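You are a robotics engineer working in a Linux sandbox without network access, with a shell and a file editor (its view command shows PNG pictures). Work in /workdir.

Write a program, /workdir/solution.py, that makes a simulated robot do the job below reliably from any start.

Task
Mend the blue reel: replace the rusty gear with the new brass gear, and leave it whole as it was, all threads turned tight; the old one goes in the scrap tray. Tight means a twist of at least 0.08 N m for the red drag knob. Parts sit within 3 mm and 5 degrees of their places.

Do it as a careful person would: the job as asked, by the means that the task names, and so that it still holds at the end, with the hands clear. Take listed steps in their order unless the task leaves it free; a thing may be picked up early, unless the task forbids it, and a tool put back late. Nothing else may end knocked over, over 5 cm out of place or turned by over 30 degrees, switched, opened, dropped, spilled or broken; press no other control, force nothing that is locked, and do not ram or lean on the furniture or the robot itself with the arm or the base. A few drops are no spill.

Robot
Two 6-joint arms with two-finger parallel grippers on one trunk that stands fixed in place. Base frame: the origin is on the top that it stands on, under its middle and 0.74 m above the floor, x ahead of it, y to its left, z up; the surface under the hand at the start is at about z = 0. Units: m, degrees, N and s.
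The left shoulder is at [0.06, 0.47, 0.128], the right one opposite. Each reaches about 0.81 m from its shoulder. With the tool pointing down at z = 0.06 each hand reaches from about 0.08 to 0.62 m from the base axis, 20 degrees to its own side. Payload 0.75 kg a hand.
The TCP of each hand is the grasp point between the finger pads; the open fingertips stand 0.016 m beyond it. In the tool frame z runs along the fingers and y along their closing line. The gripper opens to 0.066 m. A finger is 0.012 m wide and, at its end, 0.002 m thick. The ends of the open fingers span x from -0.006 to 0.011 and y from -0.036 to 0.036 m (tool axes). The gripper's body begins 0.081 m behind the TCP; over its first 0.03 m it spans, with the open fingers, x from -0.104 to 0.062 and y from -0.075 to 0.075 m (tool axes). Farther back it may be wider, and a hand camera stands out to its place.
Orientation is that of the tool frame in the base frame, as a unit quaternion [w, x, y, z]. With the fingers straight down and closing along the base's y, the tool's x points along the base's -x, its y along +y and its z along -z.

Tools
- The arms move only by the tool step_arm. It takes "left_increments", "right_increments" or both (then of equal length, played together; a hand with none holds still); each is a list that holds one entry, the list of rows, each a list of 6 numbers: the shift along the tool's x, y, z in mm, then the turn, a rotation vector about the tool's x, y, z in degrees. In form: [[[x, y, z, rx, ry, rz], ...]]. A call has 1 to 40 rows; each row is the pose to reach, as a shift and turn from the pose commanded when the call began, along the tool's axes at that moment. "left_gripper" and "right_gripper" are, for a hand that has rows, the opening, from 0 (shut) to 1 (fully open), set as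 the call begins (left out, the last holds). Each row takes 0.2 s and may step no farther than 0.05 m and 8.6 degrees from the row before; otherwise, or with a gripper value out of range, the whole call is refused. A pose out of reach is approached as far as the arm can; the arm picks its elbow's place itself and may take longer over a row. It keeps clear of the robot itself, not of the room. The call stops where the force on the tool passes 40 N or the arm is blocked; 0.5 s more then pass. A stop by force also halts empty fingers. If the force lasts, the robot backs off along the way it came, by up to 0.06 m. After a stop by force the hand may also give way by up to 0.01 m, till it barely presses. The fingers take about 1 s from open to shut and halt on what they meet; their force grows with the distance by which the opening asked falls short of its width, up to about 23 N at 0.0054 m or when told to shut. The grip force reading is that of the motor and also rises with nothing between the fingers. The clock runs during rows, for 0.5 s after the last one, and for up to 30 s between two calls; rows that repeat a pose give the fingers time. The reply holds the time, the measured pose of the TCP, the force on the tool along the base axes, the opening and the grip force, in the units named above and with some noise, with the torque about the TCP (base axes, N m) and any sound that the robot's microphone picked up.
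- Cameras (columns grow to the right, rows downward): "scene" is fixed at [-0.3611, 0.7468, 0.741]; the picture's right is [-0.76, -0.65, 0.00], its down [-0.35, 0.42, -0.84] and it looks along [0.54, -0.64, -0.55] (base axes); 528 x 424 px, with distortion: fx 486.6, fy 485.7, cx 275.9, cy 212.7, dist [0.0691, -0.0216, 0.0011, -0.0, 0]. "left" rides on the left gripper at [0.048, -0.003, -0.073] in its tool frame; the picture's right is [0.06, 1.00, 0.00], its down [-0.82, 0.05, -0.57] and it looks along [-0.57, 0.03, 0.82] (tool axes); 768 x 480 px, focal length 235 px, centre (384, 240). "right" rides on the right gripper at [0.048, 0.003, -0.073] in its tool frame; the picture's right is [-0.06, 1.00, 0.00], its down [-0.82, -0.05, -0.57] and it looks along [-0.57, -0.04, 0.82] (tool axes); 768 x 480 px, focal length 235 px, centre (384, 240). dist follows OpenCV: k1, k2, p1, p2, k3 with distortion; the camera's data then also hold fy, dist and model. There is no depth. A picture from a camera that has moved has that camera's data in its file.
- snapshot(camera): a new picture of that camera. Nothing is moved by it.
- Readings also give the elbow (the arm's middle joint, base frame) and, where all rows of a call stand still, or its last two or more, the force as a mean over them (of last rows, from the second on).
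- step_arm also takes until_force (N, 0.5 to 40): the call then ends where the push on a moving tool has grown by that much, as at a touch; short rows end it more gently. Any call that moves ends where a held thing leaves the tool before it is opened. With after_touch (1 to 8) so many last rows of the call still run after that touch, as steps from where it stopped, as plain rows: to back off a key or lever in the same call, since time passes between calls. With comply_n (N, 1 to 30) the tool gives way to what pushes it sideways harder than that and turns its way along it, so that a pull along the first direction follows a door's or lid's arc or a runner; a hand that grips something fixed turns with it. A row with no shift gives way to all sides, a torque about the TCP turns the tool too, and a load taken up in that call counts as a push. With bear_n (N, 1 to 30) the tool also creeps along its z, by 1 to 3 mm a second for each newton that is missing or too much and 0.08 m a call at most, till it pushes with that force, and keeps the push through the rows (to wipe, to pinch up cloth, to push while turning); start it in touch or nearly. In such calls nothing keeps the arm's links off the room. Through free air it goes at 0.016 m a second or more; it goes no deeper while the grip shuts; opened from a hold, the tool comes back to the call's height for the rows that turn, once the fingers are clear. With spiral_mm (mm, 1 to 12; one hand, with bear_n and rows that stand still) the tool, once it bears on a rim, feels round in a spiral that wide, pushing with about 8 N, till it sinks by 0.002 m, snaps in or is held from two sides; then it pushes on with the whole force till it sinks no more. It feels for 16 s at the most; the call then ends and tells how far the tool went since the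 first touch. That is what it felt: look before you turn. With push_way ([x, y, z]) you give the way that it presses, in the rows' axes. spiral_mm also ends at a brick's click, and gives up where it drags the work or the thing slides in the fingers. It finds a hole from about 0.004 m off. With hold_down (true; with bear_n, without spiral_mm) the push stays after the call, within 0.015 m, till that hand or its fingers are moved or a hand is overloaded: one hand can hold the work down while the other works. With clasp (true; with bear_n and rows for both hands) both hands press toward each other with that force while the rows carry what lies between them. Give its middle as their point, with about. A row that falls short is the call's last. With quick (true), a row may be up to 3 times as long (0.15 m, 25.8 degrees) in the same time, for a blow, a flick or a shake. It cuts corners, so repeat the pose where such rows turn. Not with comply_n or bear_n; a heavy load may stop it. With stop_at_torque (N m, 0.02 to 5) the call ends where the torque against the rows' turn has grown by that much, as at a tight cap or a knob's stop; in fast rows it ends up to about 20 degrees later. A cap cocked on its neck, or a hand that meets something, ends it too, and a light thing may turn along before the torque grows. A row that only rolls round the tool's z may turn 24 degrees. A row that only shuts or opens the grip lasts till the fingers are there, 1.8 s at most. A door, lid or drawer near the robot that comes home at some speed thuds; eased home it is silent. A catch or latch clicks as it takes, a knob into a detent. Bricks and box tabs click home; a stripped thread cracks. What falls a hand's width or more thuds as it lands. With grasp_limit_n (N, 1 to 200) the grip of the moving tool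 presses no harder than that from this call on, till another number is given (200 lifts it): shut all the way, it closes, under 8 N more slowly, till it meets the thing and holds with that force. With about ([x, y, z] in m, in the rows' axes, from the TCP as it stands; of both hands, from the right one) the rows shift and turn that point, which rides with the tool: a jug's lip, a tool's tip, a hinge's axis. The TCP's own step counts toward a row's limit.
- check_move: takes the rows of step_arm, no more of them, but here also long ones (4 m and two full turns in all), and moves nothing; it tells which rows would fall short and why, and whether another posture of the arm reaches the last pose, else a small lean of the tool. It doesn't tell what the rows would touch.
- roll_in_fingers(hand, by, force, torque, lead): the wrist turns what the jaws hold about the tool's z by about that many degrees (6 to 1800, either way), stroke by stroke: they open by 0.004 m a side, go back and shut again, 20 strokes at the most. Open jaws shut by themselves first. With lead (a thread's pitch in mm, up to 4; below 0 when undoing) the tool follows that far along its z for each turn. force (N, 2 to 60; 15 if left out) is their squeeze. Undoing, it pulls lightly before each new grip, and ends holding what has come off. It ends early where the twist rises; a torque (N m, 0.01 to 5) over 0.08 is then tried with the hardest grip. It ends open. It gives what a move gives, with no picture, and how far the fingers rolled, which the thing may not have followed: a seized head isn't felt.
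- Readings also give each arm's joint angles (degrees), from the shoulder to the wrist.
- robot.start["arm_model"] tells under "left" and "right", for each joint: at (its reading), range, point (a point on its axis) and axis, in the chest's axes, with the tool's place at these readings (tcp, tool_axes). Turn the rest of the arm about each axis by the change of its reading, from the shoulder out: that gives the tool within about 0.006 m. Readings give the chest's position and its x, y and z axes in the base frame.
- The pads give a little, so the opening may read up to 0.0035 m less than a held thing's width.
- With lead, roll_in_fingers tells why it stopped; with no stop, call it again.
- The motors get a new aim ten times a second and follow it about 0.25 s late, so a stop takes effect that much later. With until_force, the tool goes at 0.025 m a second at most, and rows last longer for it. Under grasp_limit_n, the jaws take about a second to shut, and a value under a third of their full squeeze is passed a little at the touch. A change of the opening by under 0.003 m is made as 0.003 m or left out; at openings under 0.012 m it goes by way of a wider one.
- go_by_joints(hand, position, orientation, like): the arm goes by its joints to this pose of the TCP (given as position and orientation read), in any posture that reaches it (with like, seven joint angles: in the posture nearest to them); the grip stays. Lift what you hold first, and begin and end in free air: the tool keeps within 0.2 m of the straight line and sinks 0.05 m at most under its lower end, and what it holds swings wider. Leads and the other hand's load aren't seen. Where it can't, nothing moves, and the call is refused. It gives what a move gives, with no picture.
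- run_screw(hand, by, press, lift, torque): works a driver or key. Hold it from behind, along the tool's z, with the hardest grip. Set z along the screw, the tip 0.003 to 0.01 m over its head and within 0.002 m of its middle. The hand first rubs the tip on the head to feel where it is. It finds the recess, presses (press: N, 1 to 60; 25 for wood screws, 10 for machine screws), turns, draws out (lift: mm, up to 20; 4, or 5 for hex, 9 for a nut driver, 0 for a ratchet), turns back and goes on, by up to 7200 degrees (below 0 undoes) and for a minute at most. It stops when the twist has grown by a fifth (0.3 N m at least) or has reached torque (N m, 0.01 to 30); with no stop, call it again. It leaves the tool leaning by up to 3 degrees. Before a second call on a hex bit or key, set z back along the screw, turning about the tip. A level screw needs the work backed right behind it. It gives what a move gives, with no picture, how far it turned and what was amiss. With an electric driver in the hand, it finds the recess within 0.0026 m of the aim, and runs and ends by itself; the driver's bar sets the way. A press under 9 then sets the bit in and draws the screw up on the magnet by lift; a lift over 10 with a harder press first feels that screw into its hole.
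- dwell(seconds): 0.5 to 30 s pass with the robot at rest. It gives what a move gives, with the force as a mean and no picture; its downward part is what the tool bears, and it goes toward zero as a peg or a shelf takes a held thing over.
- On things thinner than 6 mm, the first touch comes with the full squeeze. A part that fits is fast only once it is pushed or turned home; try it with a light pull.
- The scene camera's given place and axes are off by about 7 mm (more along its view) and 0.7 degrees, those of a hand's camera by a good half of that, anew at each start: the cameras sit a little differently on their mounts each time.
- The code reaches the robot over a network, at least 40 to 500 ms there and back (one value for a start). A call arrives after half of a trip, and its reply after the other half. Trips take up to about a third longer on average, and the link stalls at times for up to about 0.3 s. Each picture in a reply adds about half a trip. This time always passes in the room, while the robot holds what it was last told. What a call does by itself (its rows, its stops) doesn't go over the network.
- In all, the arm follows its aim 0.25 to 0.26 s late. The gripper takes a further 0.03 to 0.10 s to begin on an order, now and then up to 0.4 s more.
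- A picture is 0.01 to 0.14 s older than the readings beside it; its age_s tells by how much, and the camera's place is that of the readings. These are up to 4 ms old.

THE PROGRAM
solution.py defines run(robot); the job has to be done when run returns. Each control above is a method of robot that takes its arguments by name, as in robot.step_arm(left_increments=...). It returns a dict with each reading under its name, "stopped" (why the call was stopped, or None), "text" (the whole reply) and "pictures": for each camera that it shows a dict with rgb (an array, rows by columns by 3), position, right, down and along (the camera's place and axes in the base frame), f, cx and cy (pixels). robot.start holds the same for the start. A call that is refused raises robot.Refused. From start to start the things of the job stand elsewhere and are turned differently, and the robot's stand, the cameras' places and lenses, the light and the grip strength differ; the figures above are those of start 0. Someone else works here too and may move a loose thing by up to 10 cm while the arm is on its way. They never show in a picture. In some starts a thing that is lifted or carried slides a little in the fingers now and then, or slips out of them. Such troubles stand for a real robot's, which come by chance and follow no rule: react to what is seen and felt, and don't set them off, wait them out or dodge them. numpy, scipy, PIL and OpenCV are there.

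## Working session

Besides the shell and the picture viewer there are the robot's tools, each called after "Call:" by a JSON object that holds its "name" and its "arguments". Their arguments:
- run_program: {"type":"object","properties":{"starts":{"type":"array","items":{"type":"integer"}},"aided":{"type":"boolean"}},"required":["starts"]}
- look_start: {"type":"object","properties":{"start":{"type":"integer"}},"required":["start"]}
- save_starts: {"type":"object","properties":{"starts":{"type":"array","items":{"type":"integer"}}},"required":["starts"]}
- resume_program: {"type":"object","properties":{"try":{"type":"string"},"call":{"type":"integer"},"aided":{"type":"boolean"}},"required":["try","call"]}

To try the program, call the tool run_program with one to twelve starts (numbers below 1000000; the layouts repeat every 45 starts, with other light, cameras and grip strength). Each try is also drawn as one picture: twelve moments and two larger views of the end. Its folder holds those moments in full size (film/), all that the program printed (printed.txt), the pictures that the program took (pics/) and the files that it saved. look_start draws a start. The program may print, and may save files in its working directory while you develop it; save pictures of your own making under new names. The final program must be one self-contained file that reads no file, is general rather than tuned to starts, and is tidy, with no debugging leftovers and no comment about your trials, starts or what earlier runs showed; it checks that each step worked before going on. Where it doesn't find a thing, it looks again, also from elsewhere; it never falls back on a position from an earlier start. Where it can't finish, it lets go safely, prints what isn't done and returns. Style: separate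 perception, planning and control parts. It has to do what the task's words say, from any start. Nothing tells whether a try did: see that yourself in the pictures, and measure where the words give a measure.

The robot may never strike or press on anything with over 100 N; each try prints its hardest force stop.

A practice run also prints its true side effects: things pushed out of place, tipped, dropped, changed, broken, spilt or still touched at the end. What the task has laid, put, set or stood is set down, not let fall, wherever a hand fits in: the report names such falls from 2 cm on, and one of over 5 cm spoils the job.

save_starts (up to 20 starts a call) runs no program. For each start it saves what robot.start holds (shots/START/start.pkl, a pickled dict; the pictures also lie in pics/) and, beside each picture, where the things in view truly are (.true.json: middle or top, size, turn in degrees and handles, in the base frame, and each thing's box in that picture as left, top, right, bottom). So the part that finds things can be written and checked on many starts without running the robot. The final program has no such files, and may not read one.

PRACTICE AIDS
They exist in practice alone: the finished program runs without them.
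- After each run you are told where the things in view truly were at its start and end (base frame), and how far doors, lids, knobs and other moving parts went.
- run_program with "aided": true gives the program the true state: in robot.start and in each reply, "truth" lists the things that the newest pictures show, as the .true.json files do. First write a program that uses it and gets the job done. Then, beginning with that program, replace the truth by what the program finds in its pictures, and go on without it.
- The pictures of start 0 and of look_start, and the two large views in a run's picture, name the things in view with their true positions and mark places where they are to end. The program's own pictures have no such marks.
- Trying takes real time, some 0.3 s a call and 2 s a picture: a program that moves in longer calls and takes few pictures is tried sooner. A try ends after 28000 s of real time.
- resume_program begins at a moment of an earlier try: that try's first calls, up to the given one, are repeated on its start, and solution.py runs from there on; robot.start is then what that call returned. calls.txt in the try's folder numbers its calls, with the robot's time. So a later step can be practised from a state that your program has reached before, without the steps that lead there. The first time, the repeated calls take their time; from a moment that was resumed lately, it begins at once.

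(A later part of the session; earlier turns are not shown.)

```bash
cd /workdir; cat src/f_worker.py
```

```text
# =============================================================================
# Control: what one hand can do with the parts
# =============================================================================

# Viewpoints over each half of the bench: x, y, z, lean, spin and sway.
SURVEY = {'right': [(0.30, -0.51, 0.28, -5, 0, 0), (0.21, -0.36, 0.29, -20, 0, 0), (0.13, -0.30, 0.28, -10, 55, 10),
                    (0.22, -0.22, 0.29, 22, 0, 0), (0.28, -0.28, 0.30, 0, -75, -10), (0.27, -0.15, 0.31, 10, -70, 8),
                    (0.12, -0.18, 0.27, -5, 60, -8)],
          'left': [(0.24, 0.37, 0.27, -20, 0, 0), (0.11, 0.28, 0.26, -25, 0, 8), (0.14, 0.17, 0.26, 10, -55, 10),
                   (0.29, 0.25, 0.27, 0, 65, -10), (0.30, 0.14, 0.30, 15, 55, 0), (0.28, 0.06, 0.30, 25, -30, -8),
                   (0.22, 0.10, 0.28, 15, -70, 0)]}
# Viewpoints round the knob: back toward the shoulder, up, lean and spin.
ROUND_KNOB = {'right': [(0.0, 0.075, 0, 75), (0.03, 0.06, 20, 0), (0.0, 0.075, -8, -75), (0.0, 0.05, 0, 0)],
              'left': [(0.03, 0.075, 25, 60), (0.03, 0.075, 25, -60), (0.01, 0.075, 30, -20), (0.02, 0.055, 22, 0)]}
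REST = {'right': (0.22, -0.36, 0.29), 'left': (0.24, 0.36, 0.28)}
BENCH_MIDDLE = np.array([0.18, 0.0, 0.0])
KNOB_HEIGHT = 0.16          # of the knob's foot over the bench, on the whole reel
STROKE = 165                # how far the wrist rolls to either side
STROKE_LEAD = 0.9 * MM      # how far the knob travels in one stroke
THREAD = 6 * MM             # how far it rises till it is free
TIGHT_TWIST = 0.17          # N m as read: the 0.08 asked for, the wrist's friction and a margin
FIRM_TWIST = 0.25           # N m as read, from which no more readings are needed
DIP_PATTERN = [(0, 0), (1.8, 0), (-1.8, 0), (0, 1.8), (0, -1.8), (2, 2), (-2, -2), (2, -2), (-2, 2), (3.6, 0), (-3.6, 0)]


@dataclass
class Place:
    """Where a part lies."""
    pose: np.ndarray
    side: str               # the hand that knows it
    heading: float = None   # that of the hand, if it has stood the part there


class Worker:
    """One hand with what it has seen. Each hand measures for itself, as the arms' errors differ."""

    def __init__(self, robot, side, places):
        self.hand = Hand(robot, side)
        self.places = places    # the parts that lie about, shared by both hands
        self.hints = {}         # where the parts would lie, should they go missing
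        self.bench = self.points = self.room = self.tray = None
        self.tip = None         # the shaft's tip
        self.reel = None        # the reel as last seen, till it is touched again
        self.lean = 0           # how far the fingers must lean to work at the reel
        self.load = None        # the part in the fingers
        self.held = None        # its pose in the tool frame
        self.held_lean = 0      # the lean of the fingers at which it stands

    # ---- looking

    def travel(self, pose, height=None):
        """Go to a pose in free air, with the load or else with open fingers."""
        load = apply(self.held, circle(self.load.radius)) if self.load else np.zeros((0, 3))
        height = height or (choose_height(self.hand, self.room, pose, load) if self.room else Hand.TRAVEL_HEIGHT)
        self.hand.travel(pose, height, gap=None if self.load else Hand.FULL_GAP)

    def look_from(self, pose, height=None):
        self.travel(pose, height)
        return self.hand.look()

    def look_round(self, shift=(0, 0, 0)):
        hand = self.hand
        return [self.look_from(hand.over(np.add(viewpoint[:3], shift), *viewpoint[3:])) for viewpoint in SURVEY[hand.side]]

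    def survey(self, other=None):
        """Calibrate the arm, map the bench and find the reel; the other hand's points help with the map."""
        hand, views = self.hand, []
        for shift in ((0, 0, 0), (-0.02, 0.02, 0.02), (0.01, -0.02, 0.03)):
            views += self.look_round(shift)
            points = calibrate(hand.model, views)
            knob, score = search_outlines(KNOB.outlines, views, BENCH_MIDDLE + KNOB_HEIGHT * UP, 0.25, 3)
            if len(points) >= 20 and score > KNOB.good_fit:
                break
        else:
            raise Trouble(f'the {hand.side} camera does not find the reel')
        back = -turn('z', hand.bearing(knob))[:, 0]
        near = [self.look_from(hand.over(knob + way * back + up * UP, lean, spin), 0.2)
                for way, up, lean, spin in ROUND_KNOB[hand.side]]
        self.points = calibrate(hand.model, views + near)
        knob, score = fit_outlines(KNOB.outlines, near, upright(knob), 0.012, 0.004)
        if score < KNOB.good_fit:
            raise Trouble(f'the {hand.side} camera does not make out the drag knob')
        self.tip = knob[:3, 3] + KNOB.seat * UP
        self.lean = next(lean for lean in (0, 22, 28, 34)
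                         if lean == 34 or hand.can_reach(hand.over(self.tip + 0.07 * UP, lean - 2)))
        borrowed = np.zeros((0, 3)) if other is None else other.points[other.points[:, 2] > 0.015] + self.tip - other.tip
        self.bench = Bench(views + near, np.r_[self.points, borrowed])
        self.room = Room(self.bench)

    def view_reel(self, height):
        """Three views of the shaft from between the open fingers, which stand this high over its tip."""
        hand = self.hand
        pose = raised(hand.over(self.tip, self.lean) @ upright([0, 0, -0.015]), height) @ pose_of([0, 0, 0, 0, 0, -45])
        at_reel = span(hand.position, self.tip) < 0.02
        views = [self.look_from(pose, pose[2, 3] if at_reel else None)]
        for angle in (90, -45):
            hand.roll_by(angle)
            views.append(hand.look())
        return views

    def see_reel(self):
        """The reel as it is now. It lies loose in its cradle, so it is measured anew after each touch."""
        for height, radius in ((0.02, 0.008), (0.03, 0.025), (0.02, 0.008), (0.08, 0.11), (0.02, 0.012)):
            if self.reel is None:
                reel = read_reel(self.view_reel(height), self.tip, radius)
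                if reel:
                    self.tip, self.reel = reel.tip, reel if height < 0.025 else None
        if self.reel is None:
            raise Trouble(f'the {self.hand.side} camera does not make out the reel')
        return self.reel

    def see_tray(self):
        """Find the tray anew, as it stands loose; returns the views of it."""
        hand, bench = self.hand, self.bench
        half = np.array(REST[hand.side])
        tray = self.tray or bench.find_tray(bench.views, half, 0.32, self.tip)[0]
        for _ in range(3):
            views = [self.look_from(hand.over(np.r_[tray.middle[:2], 0.22], 0, spin)) for spin in (-80, 80)]
            found, score = bench.find_tray(views, tray.middle, 0.13, self.tip)
            if score > Tray.GOOD_FIT and span(found.middle, tray.middle) < 0.04:
                self.tray = found
                return views
            tray = found if score > Tray.GOOD_FIT else bench.find_tray(self.look_round(), half, 0.32, self.tip)[0]
        raise Trouble('the scrap tray is not to be seen')

    def known_things(self):
        """Upright cylinders (middle, radius, extent) round the parts that lie about."""
        return [(part.middle(place.pose), part.radius + part.height / 4 * (tilt_of(place.pose) > FALLEN),
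                 part.extent(place.pose)) for part, place in self.places.items()]

    def free_room(self, *freed):
        """The room over the bench as it is now, with some cylinders left out."""
        self.room.update(self.tray, freed, self.known_things())
        return self.room

    def spot(self, part, views):
        """The foot of the part if the views show it standing on the bench, or None."""
        centre = np.r_[(BENCH_MIDDLE + REST[self.hand.side])[:2] / 2, self.bench.level]
        foot, score = search_outlines(part.outlines, views, centre, 0.35, 2)
        return foot if score > part.good_fit else None

    def inspect(self, part, middle):
        """The pose of the part if it lies in any way with its middle near a point, or None."""
        poses = choose_orbit(self.hand, self.free_room(), middle + part.radius * UP)
        if len(poses) < 3:
            return None
        pose, score = fit_any_pose(part, [self.look_from(pose) for pose in poses], middle)
        return pose if score > part.fair_fit else None

    def likely_places(self, part):
        """Where a missing part may be: where it lay last, where something has come, where something looks like it."""
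        if part in self.hints:
            yield self.hints.pop(part)
        views = [self.look_from(view.tool) for view in self.bench.views[:len(SURVEY[self.hand.side])]]
        reel_top = (self.tip - 0.027 * UP, SPOOL.radius, 0.037)
        yield from self.bench.new_things(views, self.known_things() + [reel_top])
        foot = self.spot(part, views)
        if foot is not None:
            yield part.middle(upright(foot))

    def search(self, part):
        """Look for a part and note its place; returns whether it was found where this hand can take it."""
        for middle in self.likely_places(part):
            if any(np.linalg.norm(middle - other) < radius for other, radius, _ in self.known_things()):
                continue
            pose = self.inspect(part, np.maximum(middle, [-1, -1, self.bench.level + part.height / 2]))
            if pose is not None and self.plan_grasp(part, pose):
                self.places[part] = Place(pose, self.hand.side)
                return True
        return False

    def examine(self, part, place, grasp):
        """The pose of a standing part, measured from close above a grasp."""
        poses = choose_viewpoints(self.hand, self.room, grasp)
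        views = [self.look_from(poses[0])]
        for pose in poses[1:]:
            self.hand.move(pose)
            views.append(self.hand.look())
        pose, score = fit_outlines(part.outlines, views, upright(place.pose[:3, 3]), 0.012, 0.003 * (place.heading is None))
        if part is BRASS_GEAR:
            leaning, score = fit_outlines(part.outlines, views, pose, 0.003, 0.002, 8)
            pose = leaning if tilt_of(leaning) > 6 else pose
        if score < part.good_fit:
            raise Trouble(f'the {part.name} is not where it was')
        return pose

    def see_held(self):
        """Measure where the load sits between the fingers; returns the camera's place in the tool frame."""
        view = self.hand.look()
        pose, score = fit_outlines(self.load.outlines, [view], self.hand.pose @ self.held, 0.007)
        if score < 0.7 * self.load.good_fit:
            raise Trouble(f'the {self.load.name} does not sit in the fingers as it should')
        self.held = inv(self.hand.pose) @ pose
        return apply(inv(self.hand.pose), view.position)

    # ---- taking

    def holds(self, part):
        return abs(self.hand.gap - (2 * part.radius - 1.3 * MM)) < 2.5 * MM

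    def check_grip(self, part):
        if not self.holds(part):
            raise Trouble(f'the fingers do not hold the {part.name}')

    def plan_grasp(self, part, pose, heading=None):
        """The heading and lean at which to take a part, or None."""
        room = self.free_room((part.middle(pose) + 0.01 * UP, part.radius + 0.01, part.extent(pose) + 0.02))
        return choose_grasp(self.hand, room, part, pose, self.lean) if heading is None else (heading, self.lean)

    def grip(self, part, pose, heading, lean, tolerance):
        """Come down round a part and shut the fingers, which square it to their closing line."""
        hand, pitch = self.hand, pitch_of(pose, heading)
        hand.reach(grasp_pose(part, pose, heading, lean), tolerance, gap=part.opening)
        hand.set_gap(0, relax=True)
        self.check_grip(part)
        self.load, self.held_lean = part, lean + pitch
        self.held = inv(hand.pose) @ part.lying(part.middle(pose), turn('z', heading) @ turn('y', pitch))

    def pick_up(self, part):
        """Pick a part up from its place; returns whether it is held so that it can go onto the shaft."""
        hand, place = self.hand, self.places.pop(part)
        pose = place.pose if tilt_of(place.pose) > FALLEN else upright(place.pose[:3, 3])
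        self.hints[part] = part.middle(pose)
        grasp = self.plan_grasp(part, pose, place.heading)
        if grasp is None:
            raise Trouble(f'the {hand.side} hand cannot get at the {part.name}')
        if tilt_of(pose) > FALLEN:
            self.travel(raised(grasp_pose(part, pose, *grasp), HOVER))
        else:
            pose = self.examine(part, place, grasp_pose(part, pose, *grasp))
        hand.move(raised(grasp_pose(part, pose, *grasp), 0.03), gap=part.opening)
        self.grip(part, pose, *grasp, 2.2 * MM)
        hand.move(raised(hand.pose, HOVER))
        self.check_grip(part)
        return grasp[1] == self.lean and tilt_of(pose) == 0

    def take_from_shaft(self, part):
        """Draw the uppermost part off the shaft."""
        hand, reel = self.hand, self.see_reel()
        foot = (reel.tip if part is SPOOL else reel.axis) + (reel.lift - part.seat) * UP
        self.reel = None
        self.grip(part, upright(foot), hand.bearing(self.tip), self.lean, 1.6 * MM)
        hand.move(raised(hand.pose, self.tip[2] + 0.018 - foot[2]), pace=0.009)
        self.check_grip(part)

    # ---- putting

    def holding(self, point, target, rotation):
        """The tool pose with this rotation that brings a point of the held part to the target."""
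        return make_pose(rotation, target - rotation @ apply(self.held, point))

    def let_go(self, spare):
        """Open the fingers by so much."""
        self.hand.relax()
        self.hand.set_gap(self.hand.gap + spare)
        self.load = None

    def set_down(self, foot, heading, lean):
        """Lower the load until it is borne, and let go; returns the point on which it rests."""
        hand, part = self.hand, self.load
        turned = pointing_down(np.zeros(3), heading, -lean)
        middle = foot + part.extent(turned @ self.held) * UP
        down = over_bench(self.holding(part.height / 2 * UP, middle, turned[:3, :3]), foot[2] - 0.002)
        self.travel(raised(down, HOVER))
        hand.move(raised(down, 0.012))
        hand.move(down, pace=0.005)
        if hand.position[2] > down[2, 3] + 0.012:
            self.room.surveyed[span(self.room.floor, foot) < part.radius, :3] = True
            raise Trouble(f'something lies where the {part.name} should go')
        self.hints[part] = part.middle(hand.pose @ self.held)
        self.let_go(0.012)
        hand.move(raised(hand.pose, 0.025), pace=0.01)
        return np.r_[self.hints[part][:2], foot[2]]

    def put_aside(self):
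        """Set the load on the bench: standing if the hand can lean so far, else turned as far as it can."""
        part, room = self.load, self.free_room()
        for leans in righting_leans(part, self.held_lean, self.lean):
            if spot := choose_place(self.hand, room, self.bench, part, set(leans)):
                foot = self.set_down(*spot, leans[0])
                if abs(self.held_lean - leans[0]) < FALLEN:
                    self.places[part] = Place(upright(foot), self.hand.side, spot[1] if leans[1] == self.lean else None)
                return
        raise Trouble(f'there is no free place for the {part.name}')

    def put_in_tray(self):
        """Stand the load in the middle of the tray, and look whether it lies there."""
        part, tray = self.load, self.tray
        grasp = choose_grasp(self.hand, self.free_room(), part, upright(tray.middle), self.held_lean)
        if grasp is None:
            raise Trouble('the scrap tray is out of reach')
        foot = self.set_down(tray.middle, *grasp)
        view = self.look_from(raised(grasp_pose(part, upright(foot), *grasp), HOVER), HOVER)
        pose, score = fit_outlines(part.outlines, [view], upright(foot), 0.02)
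        self.see_tray()
        if score < part.good_fit or self.tray.beyond(pose[:3, 3]) > -part.radius:
            raise Trouble(f'the {part.name} is not to be seen in the tray')
        self.places[part] = Place(pose, self.hand.side)

    def thread_on(self):
        """Find the shaft's tip with the load's bore and slip the bore over it."""
        hand, part = self.hand, self.load
        mouth = part.mouth * UP
        rotation = hand.over(self.tip, self.lean)[:3, :3]
        outward, sideways = turn('z', hand.bearing(self.tip))[:, :2].T
        self.travel(self.holding(np.zeros(3), self.tip + 0.018 * UP, rotation))
        self.reel = None
        self.check_grip(part)
        camera = self.see_held()

        # Set down beside the bore first: that tells how high the part is held.
        carried, beside = apply(self.held, mouth), self.tip + 0.0045 * sideways
        hand.move(self.holding(mouth, beside + 0.008 * UP, rotation), pace=0.01)
        excess = hand.dip(carried, beside - 0.006 * UP) - self.tip[2] + 0.4 * MM
        if excess < -0.004:
            raise Trouble(f'the {part.name} does not meet the shaft')
        sight = hand.pose[:3, :3] @ (apply(self.held, part.height / 2 * UP) - camera)
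        self.held = inv(hand.pose) @ upright(-sight * excess / sight[2]) @ hand.pose @ self.held
        carried = apply(self.held, mouth)

        for along, across in DIP_PATTERN:
            target = self.tip + (along * outward + across * sideways) * MM
            hand.move(raised(hand.pose, 0.011), self.holding(mouth, target + 0.007 * UP, rotation), pace=0.008)
            hand.line_up(carried, target)
            if hand.dip(carried, target - 0.007 * UP) < self.tip[2] - 0.0027:
                return
        raise Trouble(f'the {part.name} does not go onto the shaft')

    def slide_home(self, part):
        """Slide the held part down the shaft to its seat."""
        hand, seat = self.hand, self.tip[2] - part.seat
        for push in (0.002, 0.005, 0.009):
            hand.move(raised(hand.pose, seat - push - apply(hand.pose, self.held[:3, 3])[2]), pace=0.006)
            if apply(hand.pose, self.held[:3, 3])[2] < seat + 0.002:
                return
        raise Trouble(f'the {part.name} sticks on the shaft')

    def leave_reel(self):
        """Let go of what is on the shaft and rise clear of it."""
        self.let_go(0.014)
        self.hand.move(raised(self.hand.pose, max(self.tip[2] + 0.035 - self.hand.position[2], 0.005)), pace=0.014)

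    def put_on_shaft(self):
        part = self.load
        self.thread_on()
        if part is not KNOB:
            self.slide_home(part)
        self.leave_reel()

    # ---- the drag knob

    def take_knob(self, lift, angle):
        """Grip the knob, which stands so far over its seat, with the wrist on its axis and rolled to an angle."""
        hand = self.hand
        hand.set_gap(2 * KNOB.radius + 0.012)
        hand.roll_to(angle)
        grasp = pointing_down(self.tip + (0.7 * lift - KNOB.seat + KNOB.hold + PAD[2]) * UP, heading_of(hand.pose))
        miss = difference(hand.pose, grasp)[:3] * MM
        amiss = np.linalg.norm(miss[:2]) > 1.9 * MM or abs(miss[2]) > 1.4 * MM + 0.25 * lift
        if amiss:
            hand.move(raised(grasp, 0.012), pace=0.008)
            hand.reach(grasp, 1.4 * MM)
        hand.set_gap(0, relax=amiss)
        self.reel = None
        self.check_grip(KNOB)

    def unscrew_knob(self):
        """Turn the knob past the end of its thread."""
        lift = max(self.see_reel().lift, 0)
        for stroke in range(int(np.ceil((THREAD - lift) / STROKE_LEAD)) + 1):
            self.take_knob(min(lift + stroke * STROKE_LEAD, THREAD), STROKE)
            self.hand.roll_to(-STROKE)
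        self.leave_reel()

    def run_knob_down(self):
        """Screw the knob on, slowly toward the end, until its twist rises."""
        lift = self.see_reel().lift
        for _ in range(int(lift / STROKE_LEAD) + 3):
            self.take_knob(max(lift, 0), -STROKE)
            if self.hand.roll_to(STROKE, step=23.5 if lift > 2.5 * MM else 6, stop_at_torque=0.12):
                break
            lift -= STROKE_LEAD
        self.leave_reel()

    def tighten_knob(self):
        """Turn the knob by small steps until it is tight; returns whether it became so."""
        self.take_knob(max(self.see_reel().lift, 0), -30)
        twists, tight = [0.0], False
        while not tight and len(twists) < 45:
            self.hand.roll_by(1.3)
            twists.append(self.hand.twist)
            tight = np.mean(twists[-2:]) > FIRM_TWIST or min(twists[-5:]) > TIGHT_TWIST
        self.hand.set_gap(2 * KNOB.radius + 0.004)
        self.leave_reel()
        return tight

    # ---- after a step

    def clear_tip(self, part):
        """Take a part away that has been left cocked on the shaft's tip."""
        pose = self.inspect(part, self.tip + (part.height / 2 - part.mouth) * UP)
        if pose is not None and (tilt_of(pose) > 10 or span(apply(pose, part.mouth * UP), self.tip) > 0.004):
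            self.places[part] = Place(pose, self.hand.side)
            self.pick_up(part)
            self.put_aside()

    def recover(self):
        """Get back to empty fingers in free air: a load is set aside, a part on the shaft is left there."""
        hand, part = self.hand, self.load
        self.reel = None
        hand.settle()
        if part is None:
            self.let_go(0.014 if hand.gap > 0.003 else 0)
            return hand.rise()
        mouth = apply(hand.pose @ self.held, part.mouth * UP)
        at_reel = span(mouth, self.tip) < 0.03
        if hand.gap < 0.003:
            self.load = None
            hand.rise()
            if at_reel:
                return self.clear_tip(part)
            self.hints[part] = np.r_[mouth[:2], self.bench.level + part.height / 2]
        elif at_reel and mouth[2] < self.tip[2] - 0.004:
            self.leave_reel()
        else:
            hand.rise()
            self.put_aside()

    def rest(self):
        self.reel = None
        self.travel(self.hand.over(REST[self.hand.side], -10))
```

```bash
cd /workdir; cat src/g_job.py
```

```text
# =============================================================================
# The job
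# =============================================================================

OLD_PARTS = (RUSTY_GEAR, BEARING, SPOOL, KNOB)
NEW_PARTS = (BRASS_GEAR, BEARING, SPOOL, KNOB)


class Repair:
    """The stages of the job. Each looks how things stand, so it can be begun again after a trouble."""

    ATTEMPTS = 10

    def __init__(self, robot):
        self.places = {}
        self.right, self.left = Worker(robot, 'right', self.places), Worker(robot, 'left', self.places)
        self.busy = self.left

    def use(self, worker):
        """Go on with this hand; the other one is parked first."""
        if worker is not self.busy:
            self.busy.rest()
            self.busy = worker
        return worker

    def locate(self, part):
        """The hand that knows or finds where the part lies."""
        for worker in sorted((self.right, self.left), key=lambda one: one is not self.busy):
            if part not in self.places:
                self.use(worker).search(part)
        if part not in self.places:
            raise Trouble(f'the {part.name} is not to be seen')
        return self.right if self.places[part].side == 'right' else self.left

    def fetch(self, part):
        """The hand that has picked the part up so that it can go onto the shaft; it is taken anew as need be."""
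        for _ in range(6):
            worker = self.use(self.locate(part))
            worker.see_reel()
            if worker.pick_up(part):
                return worker
            worker.put_aside()
        raise Trouble(f'the {part.name} cannot be stood up')

    def survey(self):
        if self.right.bench is None:
            self.use(self.right).survey()
        if self.right.tray is None:
            self.use(self.right).see_tray()
        self.use(self.left).survey(self.right)
        foot = self.left.spot(BRASS_GEAR, self.left.bench.views)
        if foot is not None:
            self.places[BRASS_GEAR] = Place(upright(foot), 'left')

    def unscrew_knob(self):
        right = self.use(self.right)
        if right.see_reel().count == WHOLE:
            right.unscrew_knob()
            if right.see_reel().lift < THREAD - 1.5 * MM:
                raise Trouble('the drag knob has not come loose')

    def strip_reel(self):
        while True:
            count = self.use(self.right).see_reel().count
            for part in OLD_PARTS[max(count, 1):]:
                self.locate(part)
            if count <= 1:
                return
            self.use(self.right).take_from_shaft(OLD_PARTS[count - 1])
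            self.right.put_aside()

    def scrap_rusty_gear(self):
        if self.use(self.right).see_reel().count == 0 and self.locate(RUSTY_GEAR) is self.left:
            self.fetch(RUSTY_GEAR).put_on_shaft()       # the left hand cannot reach the tray
        right = self.use(self.right)
        right.see_tray()
        if RUSTY_GEAR in self.places:
            self.fetch(RUSTY_GEAR)
        else:
            right.take_from_shaft(RUSTY_GEAR)
        right.put_in_tray()

    def build_reel(self):
        while (count := self.use(self.right).see_reel().count) < WHOLE:
            self.fetch(NEW_PARTS[count]).put_on_shaft()

    def screw_knob_tight(self):
        self.build_reel()
        right = self.right
        right.run_knob_down()
        if right.see_reel().lift > 2 * MM:
            raise Trouble('the drag knob has not gone all the way down')
        if not right.tighten_knob():
            raise Trouble('the drag knob is not tight yet')
        if right.see_reel().count < WHOLE:
            raise Trouble('the drag knob is not on the reel')

    def persist(self, stage):
        """Do a stage, beginning it again after each trouble; returns whether it got done."""
        for attempt in range(self.ATTEMPTS):
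            try:
                if attempt:
                    self.busy.recover()
                stage()
                return True
            except Trouble as trouble:
                print(f'Trouble: {trouble}.')
        return False

    def withdraw(self):
        """Leave the work with empty hands clear of everything."""
        if self.busy.load or self.busy.reel is None:
            self.busy.recover()
        self.busy.rest()


def run(robot):
    repair = Repair(robot)
    stages = [('find the reel', repair.survey),
              ('unscrew the drag knob', repair.unscrew_knob),
              ('take the reel apart', repair.strip_reel),
              ('put the rusty gear in the scrap tray', repair.scrap_rusty_gear),
              ('put the reel together with the brass gear', repair.build_reel),
              ('turn the drag knob tight', repair.screw_knob_tight)]
    while stages and repair.persist(stages[0][1]):
        stages.pop(0)
    repair.persist(repair.withdraw)
    print('Not done: ' + '; '.join(name for name, _ in stages) + '.' if stages else 'The reel is mended.')
```

```bash
cd /workdir; cat src/d_plan.py src/e_hand.py
```

```text
# =============================================================================
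# Planning: grasps and places with room for the hand
# =============================================================================

PAD = np.array([1.5, 0.0, 11.0]) * MM       # the point between the pads that takes a part, in the tool frame
FINGER_END = np.array([[-2.5, 0.0, 16.0], [8.5, 0.0, 16.0]]) * MM
CAMERA = np.array([48.0, 0.0, -73.0]) * MM
HOVER = 0.06
LEAN_RANGE = (-36, 48)      # how far the fingers can lean before the gripper's body nears the bench
FALLEN = 20                 # the tilt from which a part no longer counts as standing


class Room:
    """How far each place over the bench is from the things that stand on it."""

    CORNER, CELL, SHAPE = np.array([-0.15, -0.75, 0.008]), np.array([0.006, 0.006, 0.01]), (130, 250, 28)

    def __init__(self, bench):
        grid = self.CORNER + np.moveaxis(np.indices(self.SHAPE), 0, -1) * self.CELL
        self.floor, self.heights = grid[:, :, 0].copy(), grid[0, 0, :, 2].copy()
        self.surveyed = bench.solid_cells(grid)
        self.distances = None
        self.update(None, (), ())

    def update(self, tray, freed, taken):
        """Work out the distances with the tray and some upright cylinders (middle, radius, extent) left out or added."""
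        solid = self.surveyed.copy()
        for middle, radius, extent in freed:
            solid[(span(self.floor, middle) < radius)[..., None] & (np.abs(self.heights - middle[2]) < extent)] = False
        if tray:
            beyond = tray.beyond(self.floor)[..., None]
            solid[(beyond < 0.018) & (self.heights < 0.09)] = False
            solid[(np.abs(beyond) < 0.004) & (self.heights < Tray.HEIGHT)] = True
        for middle, radius, extent in taken:
            solid[(span(self.floor, middle) < radius + 0.002)[..., None] & (self.heights < middle[2] + extent)] = True
        outside, inside = (distance_transform_edt(cells, sampling=self.CELL) for cells in (~solid, solid))
        self.distances = np.where(solid, self.CELL[0] / 2 - inside, outside - self.CELL[0] / 2)

    def clearance(self, points):
        """The least distance of a cloud of points, or of each of several, from anything; below zero inside."""
        cells = np.moveaxis((points - self.CORNER) / self.CELL, -1, 0)
        above = np.maximum(cells[2] - self.SHAPE[2] + 1, 0) * self.CELL[2]
        return (map_coordinates(self.distances, cells, order=1, mode='nearest') + above).min(-1)


def hand_hull(gap):
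    """Points on the fingers, the gripper's body and the wrist, in the tool frame."""
    fingers = [[x, side * (gap / 2 + thickness), 0.016 - depth]
               for depth in (0.0, 0.015, 0.03, 0.045, 0.06, 0.078) for side in (-1, 1)
               for x in (-0.004 - 0.17 * depth, 0.009 + 0.17 * depth) for thickness in (0.002, 0.003 + 0.45 * depth)]
    body = [[x, y, z] for x in np.linspace(-0.104, 0.062, 8) for y in np.linspace(-0.075, 0.075, 7)
            for z in (-0.081, -0.115) if z > -0.1 or abs(y) > 0.07 or x < -0.1 or x > 0.06]
    return np.concatenate([fingers, body] + [circle(0.06) - back * UP for back in (0.145, 0.18, 0.215)])


def over_bench(pose, level):
    """The tool pose, raised if need be to keep the ends of the fingers over a level."""
    return raised(pose, max(level - apply(pose, FINGER_END)[:, 2].min(), 0))


def grasp_pose(part, pose, heading, lean):
    """The tool pose that holds a part which lies at this pose."""
    rotation = pointing_down(np.zeros(3), heading, -lean)[:3, :3]
    point = apply(pose, (part.hold if tilt_of(pose) < FALLEN else part.waist) * UP)
    return over_bench(make_pose(rotation, point - rotation @ PAD), part.middle(pose)[2] - part.extent(pose))


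def choose_grasp(hand, room, part, pose, wanted):
    """The heading and lean of a grasp with room, or None. At best the part then stands at the wanted lean."""
    hull, bearing, options = hand_hull(part.opening), hand.bearing(pose[:3, 3]), []
    for spin in np.arange(-160, 161, 16 if tilt_of(pose) < FALLEN else 4):
        askew = abs(pose[:3, 2] @ turn('z', bearing + spin)[:, 1]) * (tilt_of(pose) > FALLEN)
        for lean in {wanted, 0, -18, 24, -27, 36, *LEAN_RANGE} if askew < 0.2 else ():
            clearance = room.clearance(apply(grasp_pose(part, pose, bearing + spin, lean), hull))
            standing_lean = lean + pitch_of(pose, bearing + spin)
            left_over = abs(standing_lean - np.clip(standing_lean, *LEAN_RANGE))
            merit = (min(clearance, 0.025) + 4 * min(clearance, 0.006) - 6e-5 * abs(spin) - 1e-4 * abs(lean)
                     - 0.05 * askew - 0.001 * left_over - 0.022 * (abs(standing_lean - wanted) > 1))
            options += [(merit, bearing + spin, lean)] * bool(clearance > -0.005)
    for _, heading, lean in sorted(options, reverse=True):
        if hand.can_go_down_to(grasp_pose(part, pose, heading, lean)):
            return heading, lean
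    return None


def choose_place(hand, room, bench, part, leans):
    """A foot for the part on bare wood near the hand, and a heading with room for these leans; or None."""
    shoulder = np.r_[hand.chain.shoulder[:2], bench.level]
    feet = shoulder + disc_grid(0.46, 0.012)
    feet = feet[(feet[:, 0] > 0.04) & (feet[:, 0] < 0.42) & (span(feet, shoulder) > 0.19)]
    feet = feet[bench.is_wood(feet[:, None] + circle(part.radius + 0.012)).all(1)]
    own_room = room.clearance(feet[:, None] + circle(part.radius))
    feet, own_room = feet[own_room > 0.008], own_room[own_room > 0.008]
    bearings, options = np.array([hand.bearing(foot) for foot in feet]), []
    for heading in range(-180, 180, 15):
        hull = np.concatenate([apply(grasp_pose(part, np.eye(4), heading, lean), hand_hull(part.opening)) for lean in leans])
        clearance = np.minimum(room.clearance(feet[:, None] + hull), own_room)
        spin = np.abs((heading - bearings + 180) % 360 - 180)
        toward_shoulder = np.max([lean * np.cos(np.radians(spin)) for lean in leans], 0)
        usable = (clearance > 0.004) & (spin < 150) & (span(feet, shoulder) > 0.19 + 0.0018 * toward_shoulder)
        merit = (np.minimum(clearance, 0.022) + 0.3 * np.minimum(own_room, 0.045) - 4e-5 * spin
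                 - 0.02 * span(feet, hand.position))
        options += [(merit[k], heading, feet[k]) for k in np.nonzero(usable)[0]]
    for _, heading, foot in sorted(options, key=lambda option: -option[0])[:1500]:
        if all(hand.can_go_down_to(grasp_pose(part, upright(foot), heading, lean)) for lean in leans):
            return foot, heading
    return None


def righting_leans(part, standing_lean, wanted):
    """Pairs of leans at which to set a held part down and to take it anew; those that right it soonest come first."""
    leans = [np.clip(standing_lean, *np.multiply(LEAN_RANGE, share)) for share in (1, 0.75, 0.5, 0)]
    other_way = LEAN_RANGE[0] if standing_lean > 0 else LEAN_RANGE[1]
    pairs = [(lean, wanted) for lean in leans if abs(standing_lean - lean) < part.righting]
    pairs += [(lean, other_way * share) for share in (1, 0.75, 0) for lean in leans]
    return list(dict.fromkeys(pairs))


def choose_orbit(hand, room, top):
    """Up to four poses with room from which what lies under a point is seen closely and from different sides."""
    hull, options, chosen = hand_hull(hand.FULL_GAP), [], []
    for lean, sway, spin, aside, back in product((0, 20, -20), (0, 20, -20), range(-150, 151, 30), (0.028, 0.0),
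                                                 (0.045, 0.07, 0.1, 0.14)):
        pose = hand.over(top, lean, spin, sway) @ upright([aside, 0, -back])
        sight = apply(pose, CAMERA) - top
        if room.clearance(apply(pose, hull)) > 0.01:
            slant = np.degrees(np.arccos(unit(sight)[2]))
            blocked = room.clearance(top + np.linspace(0.15, 1, 12)[:, None] * sight) < 0
            cost = 200 * back + 0.3 * abs(slant - 30) + 25 * blocked + 0.05 * np.hypot(lean, sway)
            options.append((pose, unit(sight), cost))

    def merit(option):
        apart = [np.degrees(np.arccos(min(option[1] @ other[1], 1))) for other in chosen]
        return min(apart + [40]) - option[2]

    while options and len(chosen) < 4:
        options.sort(key=merit)
        while options and not hand.can_go_to(options[-1][0]):
            options.pop()
        chosen += options[-1:]
        del options[-1:]
    return [pose for pose, _, _ in chosen]


def choose_height(hand, room, pose, load):
    """How high to cross over to a pose; the load's points are in the tool frame."""
    hull = np.r_[hand_hull(hand.FULL_GAP), load]

    def room_at(height):
        poses = [hand.model.tool(joints) for joints in hand.route(pose, height)]
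        return min([room.clearance(apply(pose, hull)) for pose in poses if pose[2, 3] > height - 0.005] + [0.008])

    return max(hand.TRAVEL_HEIGHT + np.array([0, 0.025, 0.05]), key=room_at)


def choose_viewpoints(hand, room, grasp):
    """Poses over a grasp from which the part is seen from two sides and, last, from the middle."""
    hull = hand_hull(hand.FULL_GAP)
    middle = max((raised(grasp, HOVER + extra) for extra in (0, 0.02, 0.04, 0.07, 0.1)),
                 key=lambda pose: min(room.clearance(apply(pose, hull)), 0.002))
    enough = min(room.clearance(apply(middle, hull)), 0.01)
    poses = [upright(turn('z', heading_of(grasp) + angle) @ [0.042, 0, 0.015]) @ middle
             for angle in (90, -90, 135, -135, 45, -45, 180, 0)]
    poses = [pose for pose in poses if room.clearance(apply(pose, hull)) >= enough and hand.can_go_to(pose)]
    if not poses:
        return [raised(middle, 0.05), middle]
    farthest = max(poses, key=lambda pose: np.linalg.norm(pose[:3, 3] - poses[0][:3, 3]))
    return [poses[0], farthest, middle]


# =============================================================================
# Control: one arm with its gripper and camera
# =============================================================================

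WAIST, SHOULDER, ELBOW, FOREARM, WRIST, ROLL = range(6)


def eased(count):
    """Parts of a way, one for each row, that start and end gently."""
    parts = np.arange(1, count + 1) / count
    return parts - 0.7 * np.sin(2 * np.pi * parts) / (2 * np.pi)


class Hand:
    """Moves an arm to true poses, making up for the friction of its joints."""

    FULL_GAP = 0.066
    TRAVEL_HEIGHT = 0.25

    def __init__(self, robot, side):
        self.robot, self.side = robot, side
        self.chain = Chain(robot.start, side)
        self.mirror = np.sign(self.chain.axes[WAIST, 2])
        self.model = ArmModel(self.chain)
        self.note(robot.start)
        self.aim = self.chain.pose(self.joints)     # the pose last commanded, in the motors' terms
        self.aim_known = False

    def note(self, reply):
        w, x, y, z = reply[self.side + '_orientation']
        read = make_pose(Rotation.from_quat([x, y, z, w]).as_matrix(), reply[self.side + '_position'])
        self.joints = self.chain.refine(np.array(reply[self.side + '_joint angles'])[self.chain.moving], read)
        self.gap = reply[self.side + '_finger_gap']
        self.reply = reply

    @property
    def pose(self):
        return self.model.tool(self.joints)

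    @property
    def position(self):
        return self.pose[:3, 3]

    @property
    def twist(self):
        """The torque (N m) with which the tool turns clockwise, as seen from above."""
        return -np.array(self.reply[self.side + '_ft_torque']) @ self.pose[:3, 2]

    def look(self):
        picture = self.robot.snapshot(camera=self.side)['pictures'][self.side]
        return View(picture, self.joints).correct(self.model)

    # ---- kinematics

    def bearing(self, point):
        """The heading at which the wrist stands straight over this point."""
        offset = np.asarray(point)[:2] - self.chain.shoulder[:2]
        return np.degrees(np.arctan2(offset[1], offset[0]))

    def over(self, position, lean=0.0, spin=0.0, sway=0.0):
        """The pose at this position with the fingers leaning away from the shoulder, then spun about themselves."""
        return pointing_down(position, self.bearing(position), -lean, sway) @ pose_of([0, 0, 0, 0, 0, spin])

    def solve(self, pose):
        """The joint angles of the usual posture for a pose, or None."""
        bearing = self.bearing(pose[:3, 3])
        spin = (bearing - heading_of(pose) + 180) % 360 - 180
        joints = self.model.joints_for(pose, np.array([self.mirror * bearing, 10, 90, 0, 75, self.mirror * spin]))
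        if joints is None or (np.minimum(joints - self.chain.limits[:, 0], self.chain.limits[:, 1] - joints) < 3).any():
            return None
        return joints if abs(joints[FOREARM]) < 70 and joints[ELBOW] > 25 else None

    def can_reach(self, pose):
        return self.solve(pose) is not None

    def can_go_to(self, pose):
        """Whether the pose is in reach and the way there keeps clear of the robot itself."""
        if not self.can_reach(pose):
            return False
        try:
            rows = self.rows_for([self.aim_for(joints) for joints in self.route(pose)[::-3][::-1]])
            return 'fall short' not in self.robot.check_move(**{self.side + '_increments': [rows]})['text']
        except (Trouble, self.robot.Refused):
            return False

    def can_go_down_to(self, grasp):
        """Whether a grasp can be made from above, with some room to spare toward the shoulder."""
        nearer = upright(turn('z', self.bearing(grasp[:3, 3])) @ [-0.008, 0, 0]) @ grasp
        return self.can_reach(grasp) and self.can_reach(raised(grasp, HOVER)) and self.can_go_to(nearer)

    def solve_leaning(self, pose):
        """Joint angles for a pose, with the fingers leaning more or less if it cannot be reached as it is."""
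        across = turn('z', self.bearing(pose[:3, 3]))[:, 1]
        for lean in (0, 8, -8, 16, -16, 24, -24, 32, -32, 42, -42, 55):
            joints = self.solve(displaced(pose, np.r_[0, 0, 0, across * lean]))
            if joints is not None:
                return joints
        raise Trouble(f'the {self.side} hand cannot reach {pose[:3, 3].round(3)}')

    def line(self, start, end, pace, guess):
        """Joint angles along a straight line; pace is the mean way a row."""
        step, path = difference(end, start), [guess]
        for part in eased(int(np.ceil(max(np.linalg.norm(step[:3]) * MM / pace, np.linalg.norm(step[3:]) / 4.5))) + 1):
            path.append(self.model.joints_for(displaced(start, step * part), path[-1]))
            if path[-1] is None:
                raise Trouble(f'the {self.side} hand cannot go straight to {end[:3, 3].round(3)}')
        return path[1:]

    def sweep(self, waypoints):
        """Joint angles that pass evenly from one waypoint to the next."""
        places = np.array([self.chain.pose(joints)[:3, 3] for joints in waypoints])
        rows = np.maximum(np.linalg.norm(np.diff(places, axis=0), axis=1) / 0.027,
                          np.abs(np.diff(waypoints, axis=0)).max(1) / 5.5)
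        marks = np.r_[0, np.cumsum(rows + 1e-6)]
        at = eased(int(np.ceil(marks[-1])) + 1) * marks[-1]
        return list(np.transpose([np.interp(at, marks, angles) for angles in np.transpose(waypoints)]))

    def column(self, pose, height):
        """Joint angles at steps straight over a pose, up to a height."""
        rise = height - pose[2, 3]
        count = int(np.ceil(rise / 0.04)) if rise > 2 * MM else 0
        return [self.solve_leaning(raised(pose, rise * step / count)) for step in range(1, count + 1)]

    def route(self, pose, height=TRAVEL_HEIGHT):
        """Joint angles that go up, across at a height that clears everything, and down to a pose."""
        up = [self.joints] + self.column(self.pose, height)
        down = self.column(pose, height)[::-1] + [self.solve_leaning(pose)]
        return [joints for leg in (up, [up[-1], down[0]], down) if len(leg) > 1 for joints in self.sweep(leg)]

    def arc_to(self, carried, target, free):
        """The joint angles that bring a point riding with the tool onto the target, by the free joints alone."""
        joints = self.joints.copy()
        for _ in range(4):
            pose, jacobian = self.chain.pose_and_jacobian(joints + self.model.offsets)
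            point = apply(pose, carried)
            slopes = jacobian[:3] + np.radians(np.cross(jacobian[3:].T, point - pose[:3, 3])).T / MM
            joints[free] += np.linalg.lstsq(slopes[:, free], (target - point) / MM, rcond=None)[0]
        return joints

    # ---- commands

    def aim_for(self, joints, way=0.0):
        """The aim that leaves the joints at these angles; way is +1, -1 or 0 as each rises, sinks or rests."""
        lever = np.radians(np.linalg.norm((self.chain.pose(joints)[:3, 3] - self.chain.shoulder)[:2])) / MM
        rising = np.array([-0.18, 0.105 * lever - 0.62, -0.13, -0.18, -0.22, -0.20])
        sinking = np.array([0.16, 0.27 * lever + 0.30, 0.82, 0.17, 0.25, 0.22])
        return self.chain.pose(joints - (rising + sinking) / 2 - way * (rising - sinking) / 2)

    def anchor(self):
        """Command a whole pose in free air, so that later rows count from a known one."""
        aim = self.aim_for(self.joints)
        x, y, z, w = Rotation.from_matrix(aim[:3, :3]).as_quat()
        try:
            self.note(self.robot.go_by_joints(hand=self.side, position=aim[:3, 3].tolist(), orientation=[w, x, y, z],
                                              like=self.reply[self.side + '_joint angles']))
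        except self.robot.Refused:
            return
        self.aim, self.aim_known = aim, True

    def rows_for(self, aims):
        """The aims as rows, whose turns go on counting beyond half a turn."""
        rows = [np.zeros(6)]
        for aim in aims:
            row = step_of(inv(self.aim) @ aim)
            other_way = np.r_[row[:3], row[3:] - 360 * unit(row[3:] + 1e-9)]
            rows.append(min(row, other_way, key=lambda option: np.linalg.norm(option - rows[-1])))
        return [row.tolist() for row in rows[1:]]

    def send(self, aims, gap=None, **options):
        """Play the aims as rows, split as the robot demands; returns whether a stop that was asked for came."""
        rows, last = [], self.aim
        for aim in aims:
            step = step_of(inv(last) @ aim)
            longest_turn = 23.6 if np.abs(step[:5]).max() < 1e-6 else 8.4
            parts = int(np.ceil(max(np.linalg.norm(step[:3]) / 48, np.linalg.norm(step[3:]) / longest_turn, 1)))
            rows += [last @ pose_of(step * part / parts) for part in range(1, parts + 1)]
            last = aim
        if gap is not None:
            options[self.side + '_gripper'] = float(np.clip(gap / self.FULL_GAP, 0, 1))
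        for first in range(0, len(rows), 40):
            batch = rows[first:first + 40]
            options[self.side + '_increments'] = [[step_of(inv(self.aim) @ aim).tolist() for aim in batch]]
            try:
                self.note(self.robot.step_arm(**options))
            except self.robot.Refused as refusal:
                raise Trouble(f'a move of the {self.side} arm was refused: {refusal}') from refusal
            self.aim = batch[-1]
            if self.reply['stopped']:
                self.aim, self.aim_known = self.aim_for(self.joints), False
                if 'stop_at_torque' in options and 'torque' in self.reply['stopped']:
                    return True
                raise Trouble(f"the {self.side} arm was stopped: {self.reply['stopped']}")
        return False

    def play(self, path, **options):
        """Follow joint angles, leading each moving joint by its lag; a joint with next to no way rests."""
        aims, reached, way = [], self.joints, np.zeros(6)
        for joints in path:
            moving = (np.abs(joints - reached) > 0.08) | ((joints - reached) * way > 0)
            way = np.where(moving, np.sign(joints - reached), way)
            reached = np.where(moving, joints, reached)
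            aims.append(self.aim_for(reached, way))
        self.send(aims, **options)

    def move(self, *poses, pace=0.022, **options):
        """Go through the poses in straight lines."""
        path, start = [], self.pose
        for pose in poses:
            path += self.line(start, pose, pace, path[-1] if path else self.joints)
            start = pose
        self.play(path, **options)

    def rise(self, height=TRAVEL_HEIGHT, **options):
        waypoints = self.column(self.pose, height)
        if waypoints:
            self.play(self.sweep([self.joints] + waypoints), **options)

    def travel(self, pose, height=TRAVEL_HEIGHT, **options):
        """Go by the route to a pose in free air."""
        if not self.aim_known:
            self.rise(height)
            self.anchor()
        route = self.route(pose, height)
        self.play(route, **options)
        if np.linalg.norm(self.model.tool(route[-1])[:3, 3] - self.position) > 4 * MM:
            self.anchor()

    def reach(self, pose, tolerance, **options):
        """Come down to a pose within a sideways tolerance; after a miss, come down again with it allowed for."""
        goal = pose
        self.move(goal, pace=0.012, **options)
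        for _ in range(3):
            miss = difference(pose, self.pose)[:3]
            if np.linalg.norm(miss[:2]) * MM < tolerance and -1.4 < miss[2] < 2:
                return
            if np.linalg.norm(miss) > 6:
                raise Trouble(f'something is in the way of the {self.side} hand')
            goal = displaced(goal, np.r_[0.8 * miss, 0, 0, 0])
            self.move(raised(goal, 0.014), goal, pace=0.007)

    def relax(self):
        """Stop pressing and creeping."""
        self.send([self.aim_for(self.joints)] * 2)

    def settle(self):
        """Let the fingers come to rest, as they do after a part has slipped out."""
        self.note(self.robot.dwell(seconds=1.0))

    def set_gap(self, gap, relax=False):
        """Open or shut the fingers while the arm rests."""
        self.send([self.aim_for(self.joints) if relax else self.aim] * 3, gap=gap)

    def roll_by(self, angle, step=23.5, **options):
        """Turn the wrist alone, clockwise as seen from above; returns whether a stop that was asked for came."""
        angles = np.linspace(0, angle, int(np.ceil(abs(angle) / step)) + 2)[1:]
        return self.send([self.aim @ pose_of([0, 0, 0, 0, 0, a]) for a in angles], **options)

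    def roll_to(self, angle, **options):
        return self.roll_by(angle - self.mirror * self.joints[ROLL], **options)

    def line_up(self, carried, target, tolerance=0.45 * MM):
        """Set waist and wrist so that the shoulder alone lowers a carried point onto the target.

        Joints stick and then jump, so each setting is made with a run-up and is checked by the readings."""
        run_up, lever = np.array([0.9, 0, 0, 0, -1.6, 0]), np.array([7.5, 0, 0, 0, 3.7, 0]) * MM
        trim = np.zeros(6)
        for attempt in range(8):
            wanted = self.arc_to(carried, target, [WAIST, SHOULDER, WRIST])
            amiss = np.abs((self.joints - wanted) * lever) > tolerance * (1 + 0.15 * max(attempt - 3, 0))
            if not amiss.any():
                return
            goal, way = np.where(amiss, wanted + trim, self.joints), np.sign(run_up) * amiss
            self.send([self.aim_for(goal - run_up * amiss, -way)] * 2
                      + [self.aim_for(goal - run_up * amiss * left, way) for left in (0.55, 0.2, 0.05, 0)])
            trim -= 0.6 * np.clip(self.joints - wanted, -0.5, 0.5) * amiss

    def dip(self, carried, target):
        """Lower a carried point toward the target by the shoulder alone; returns the height that it gets to."""
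        self.play(np.linspace(self.joints, self.arc_to(carried, target, [SHOULDER]), 6)[1:])
        return apply(self.pose, carried)[2]
```

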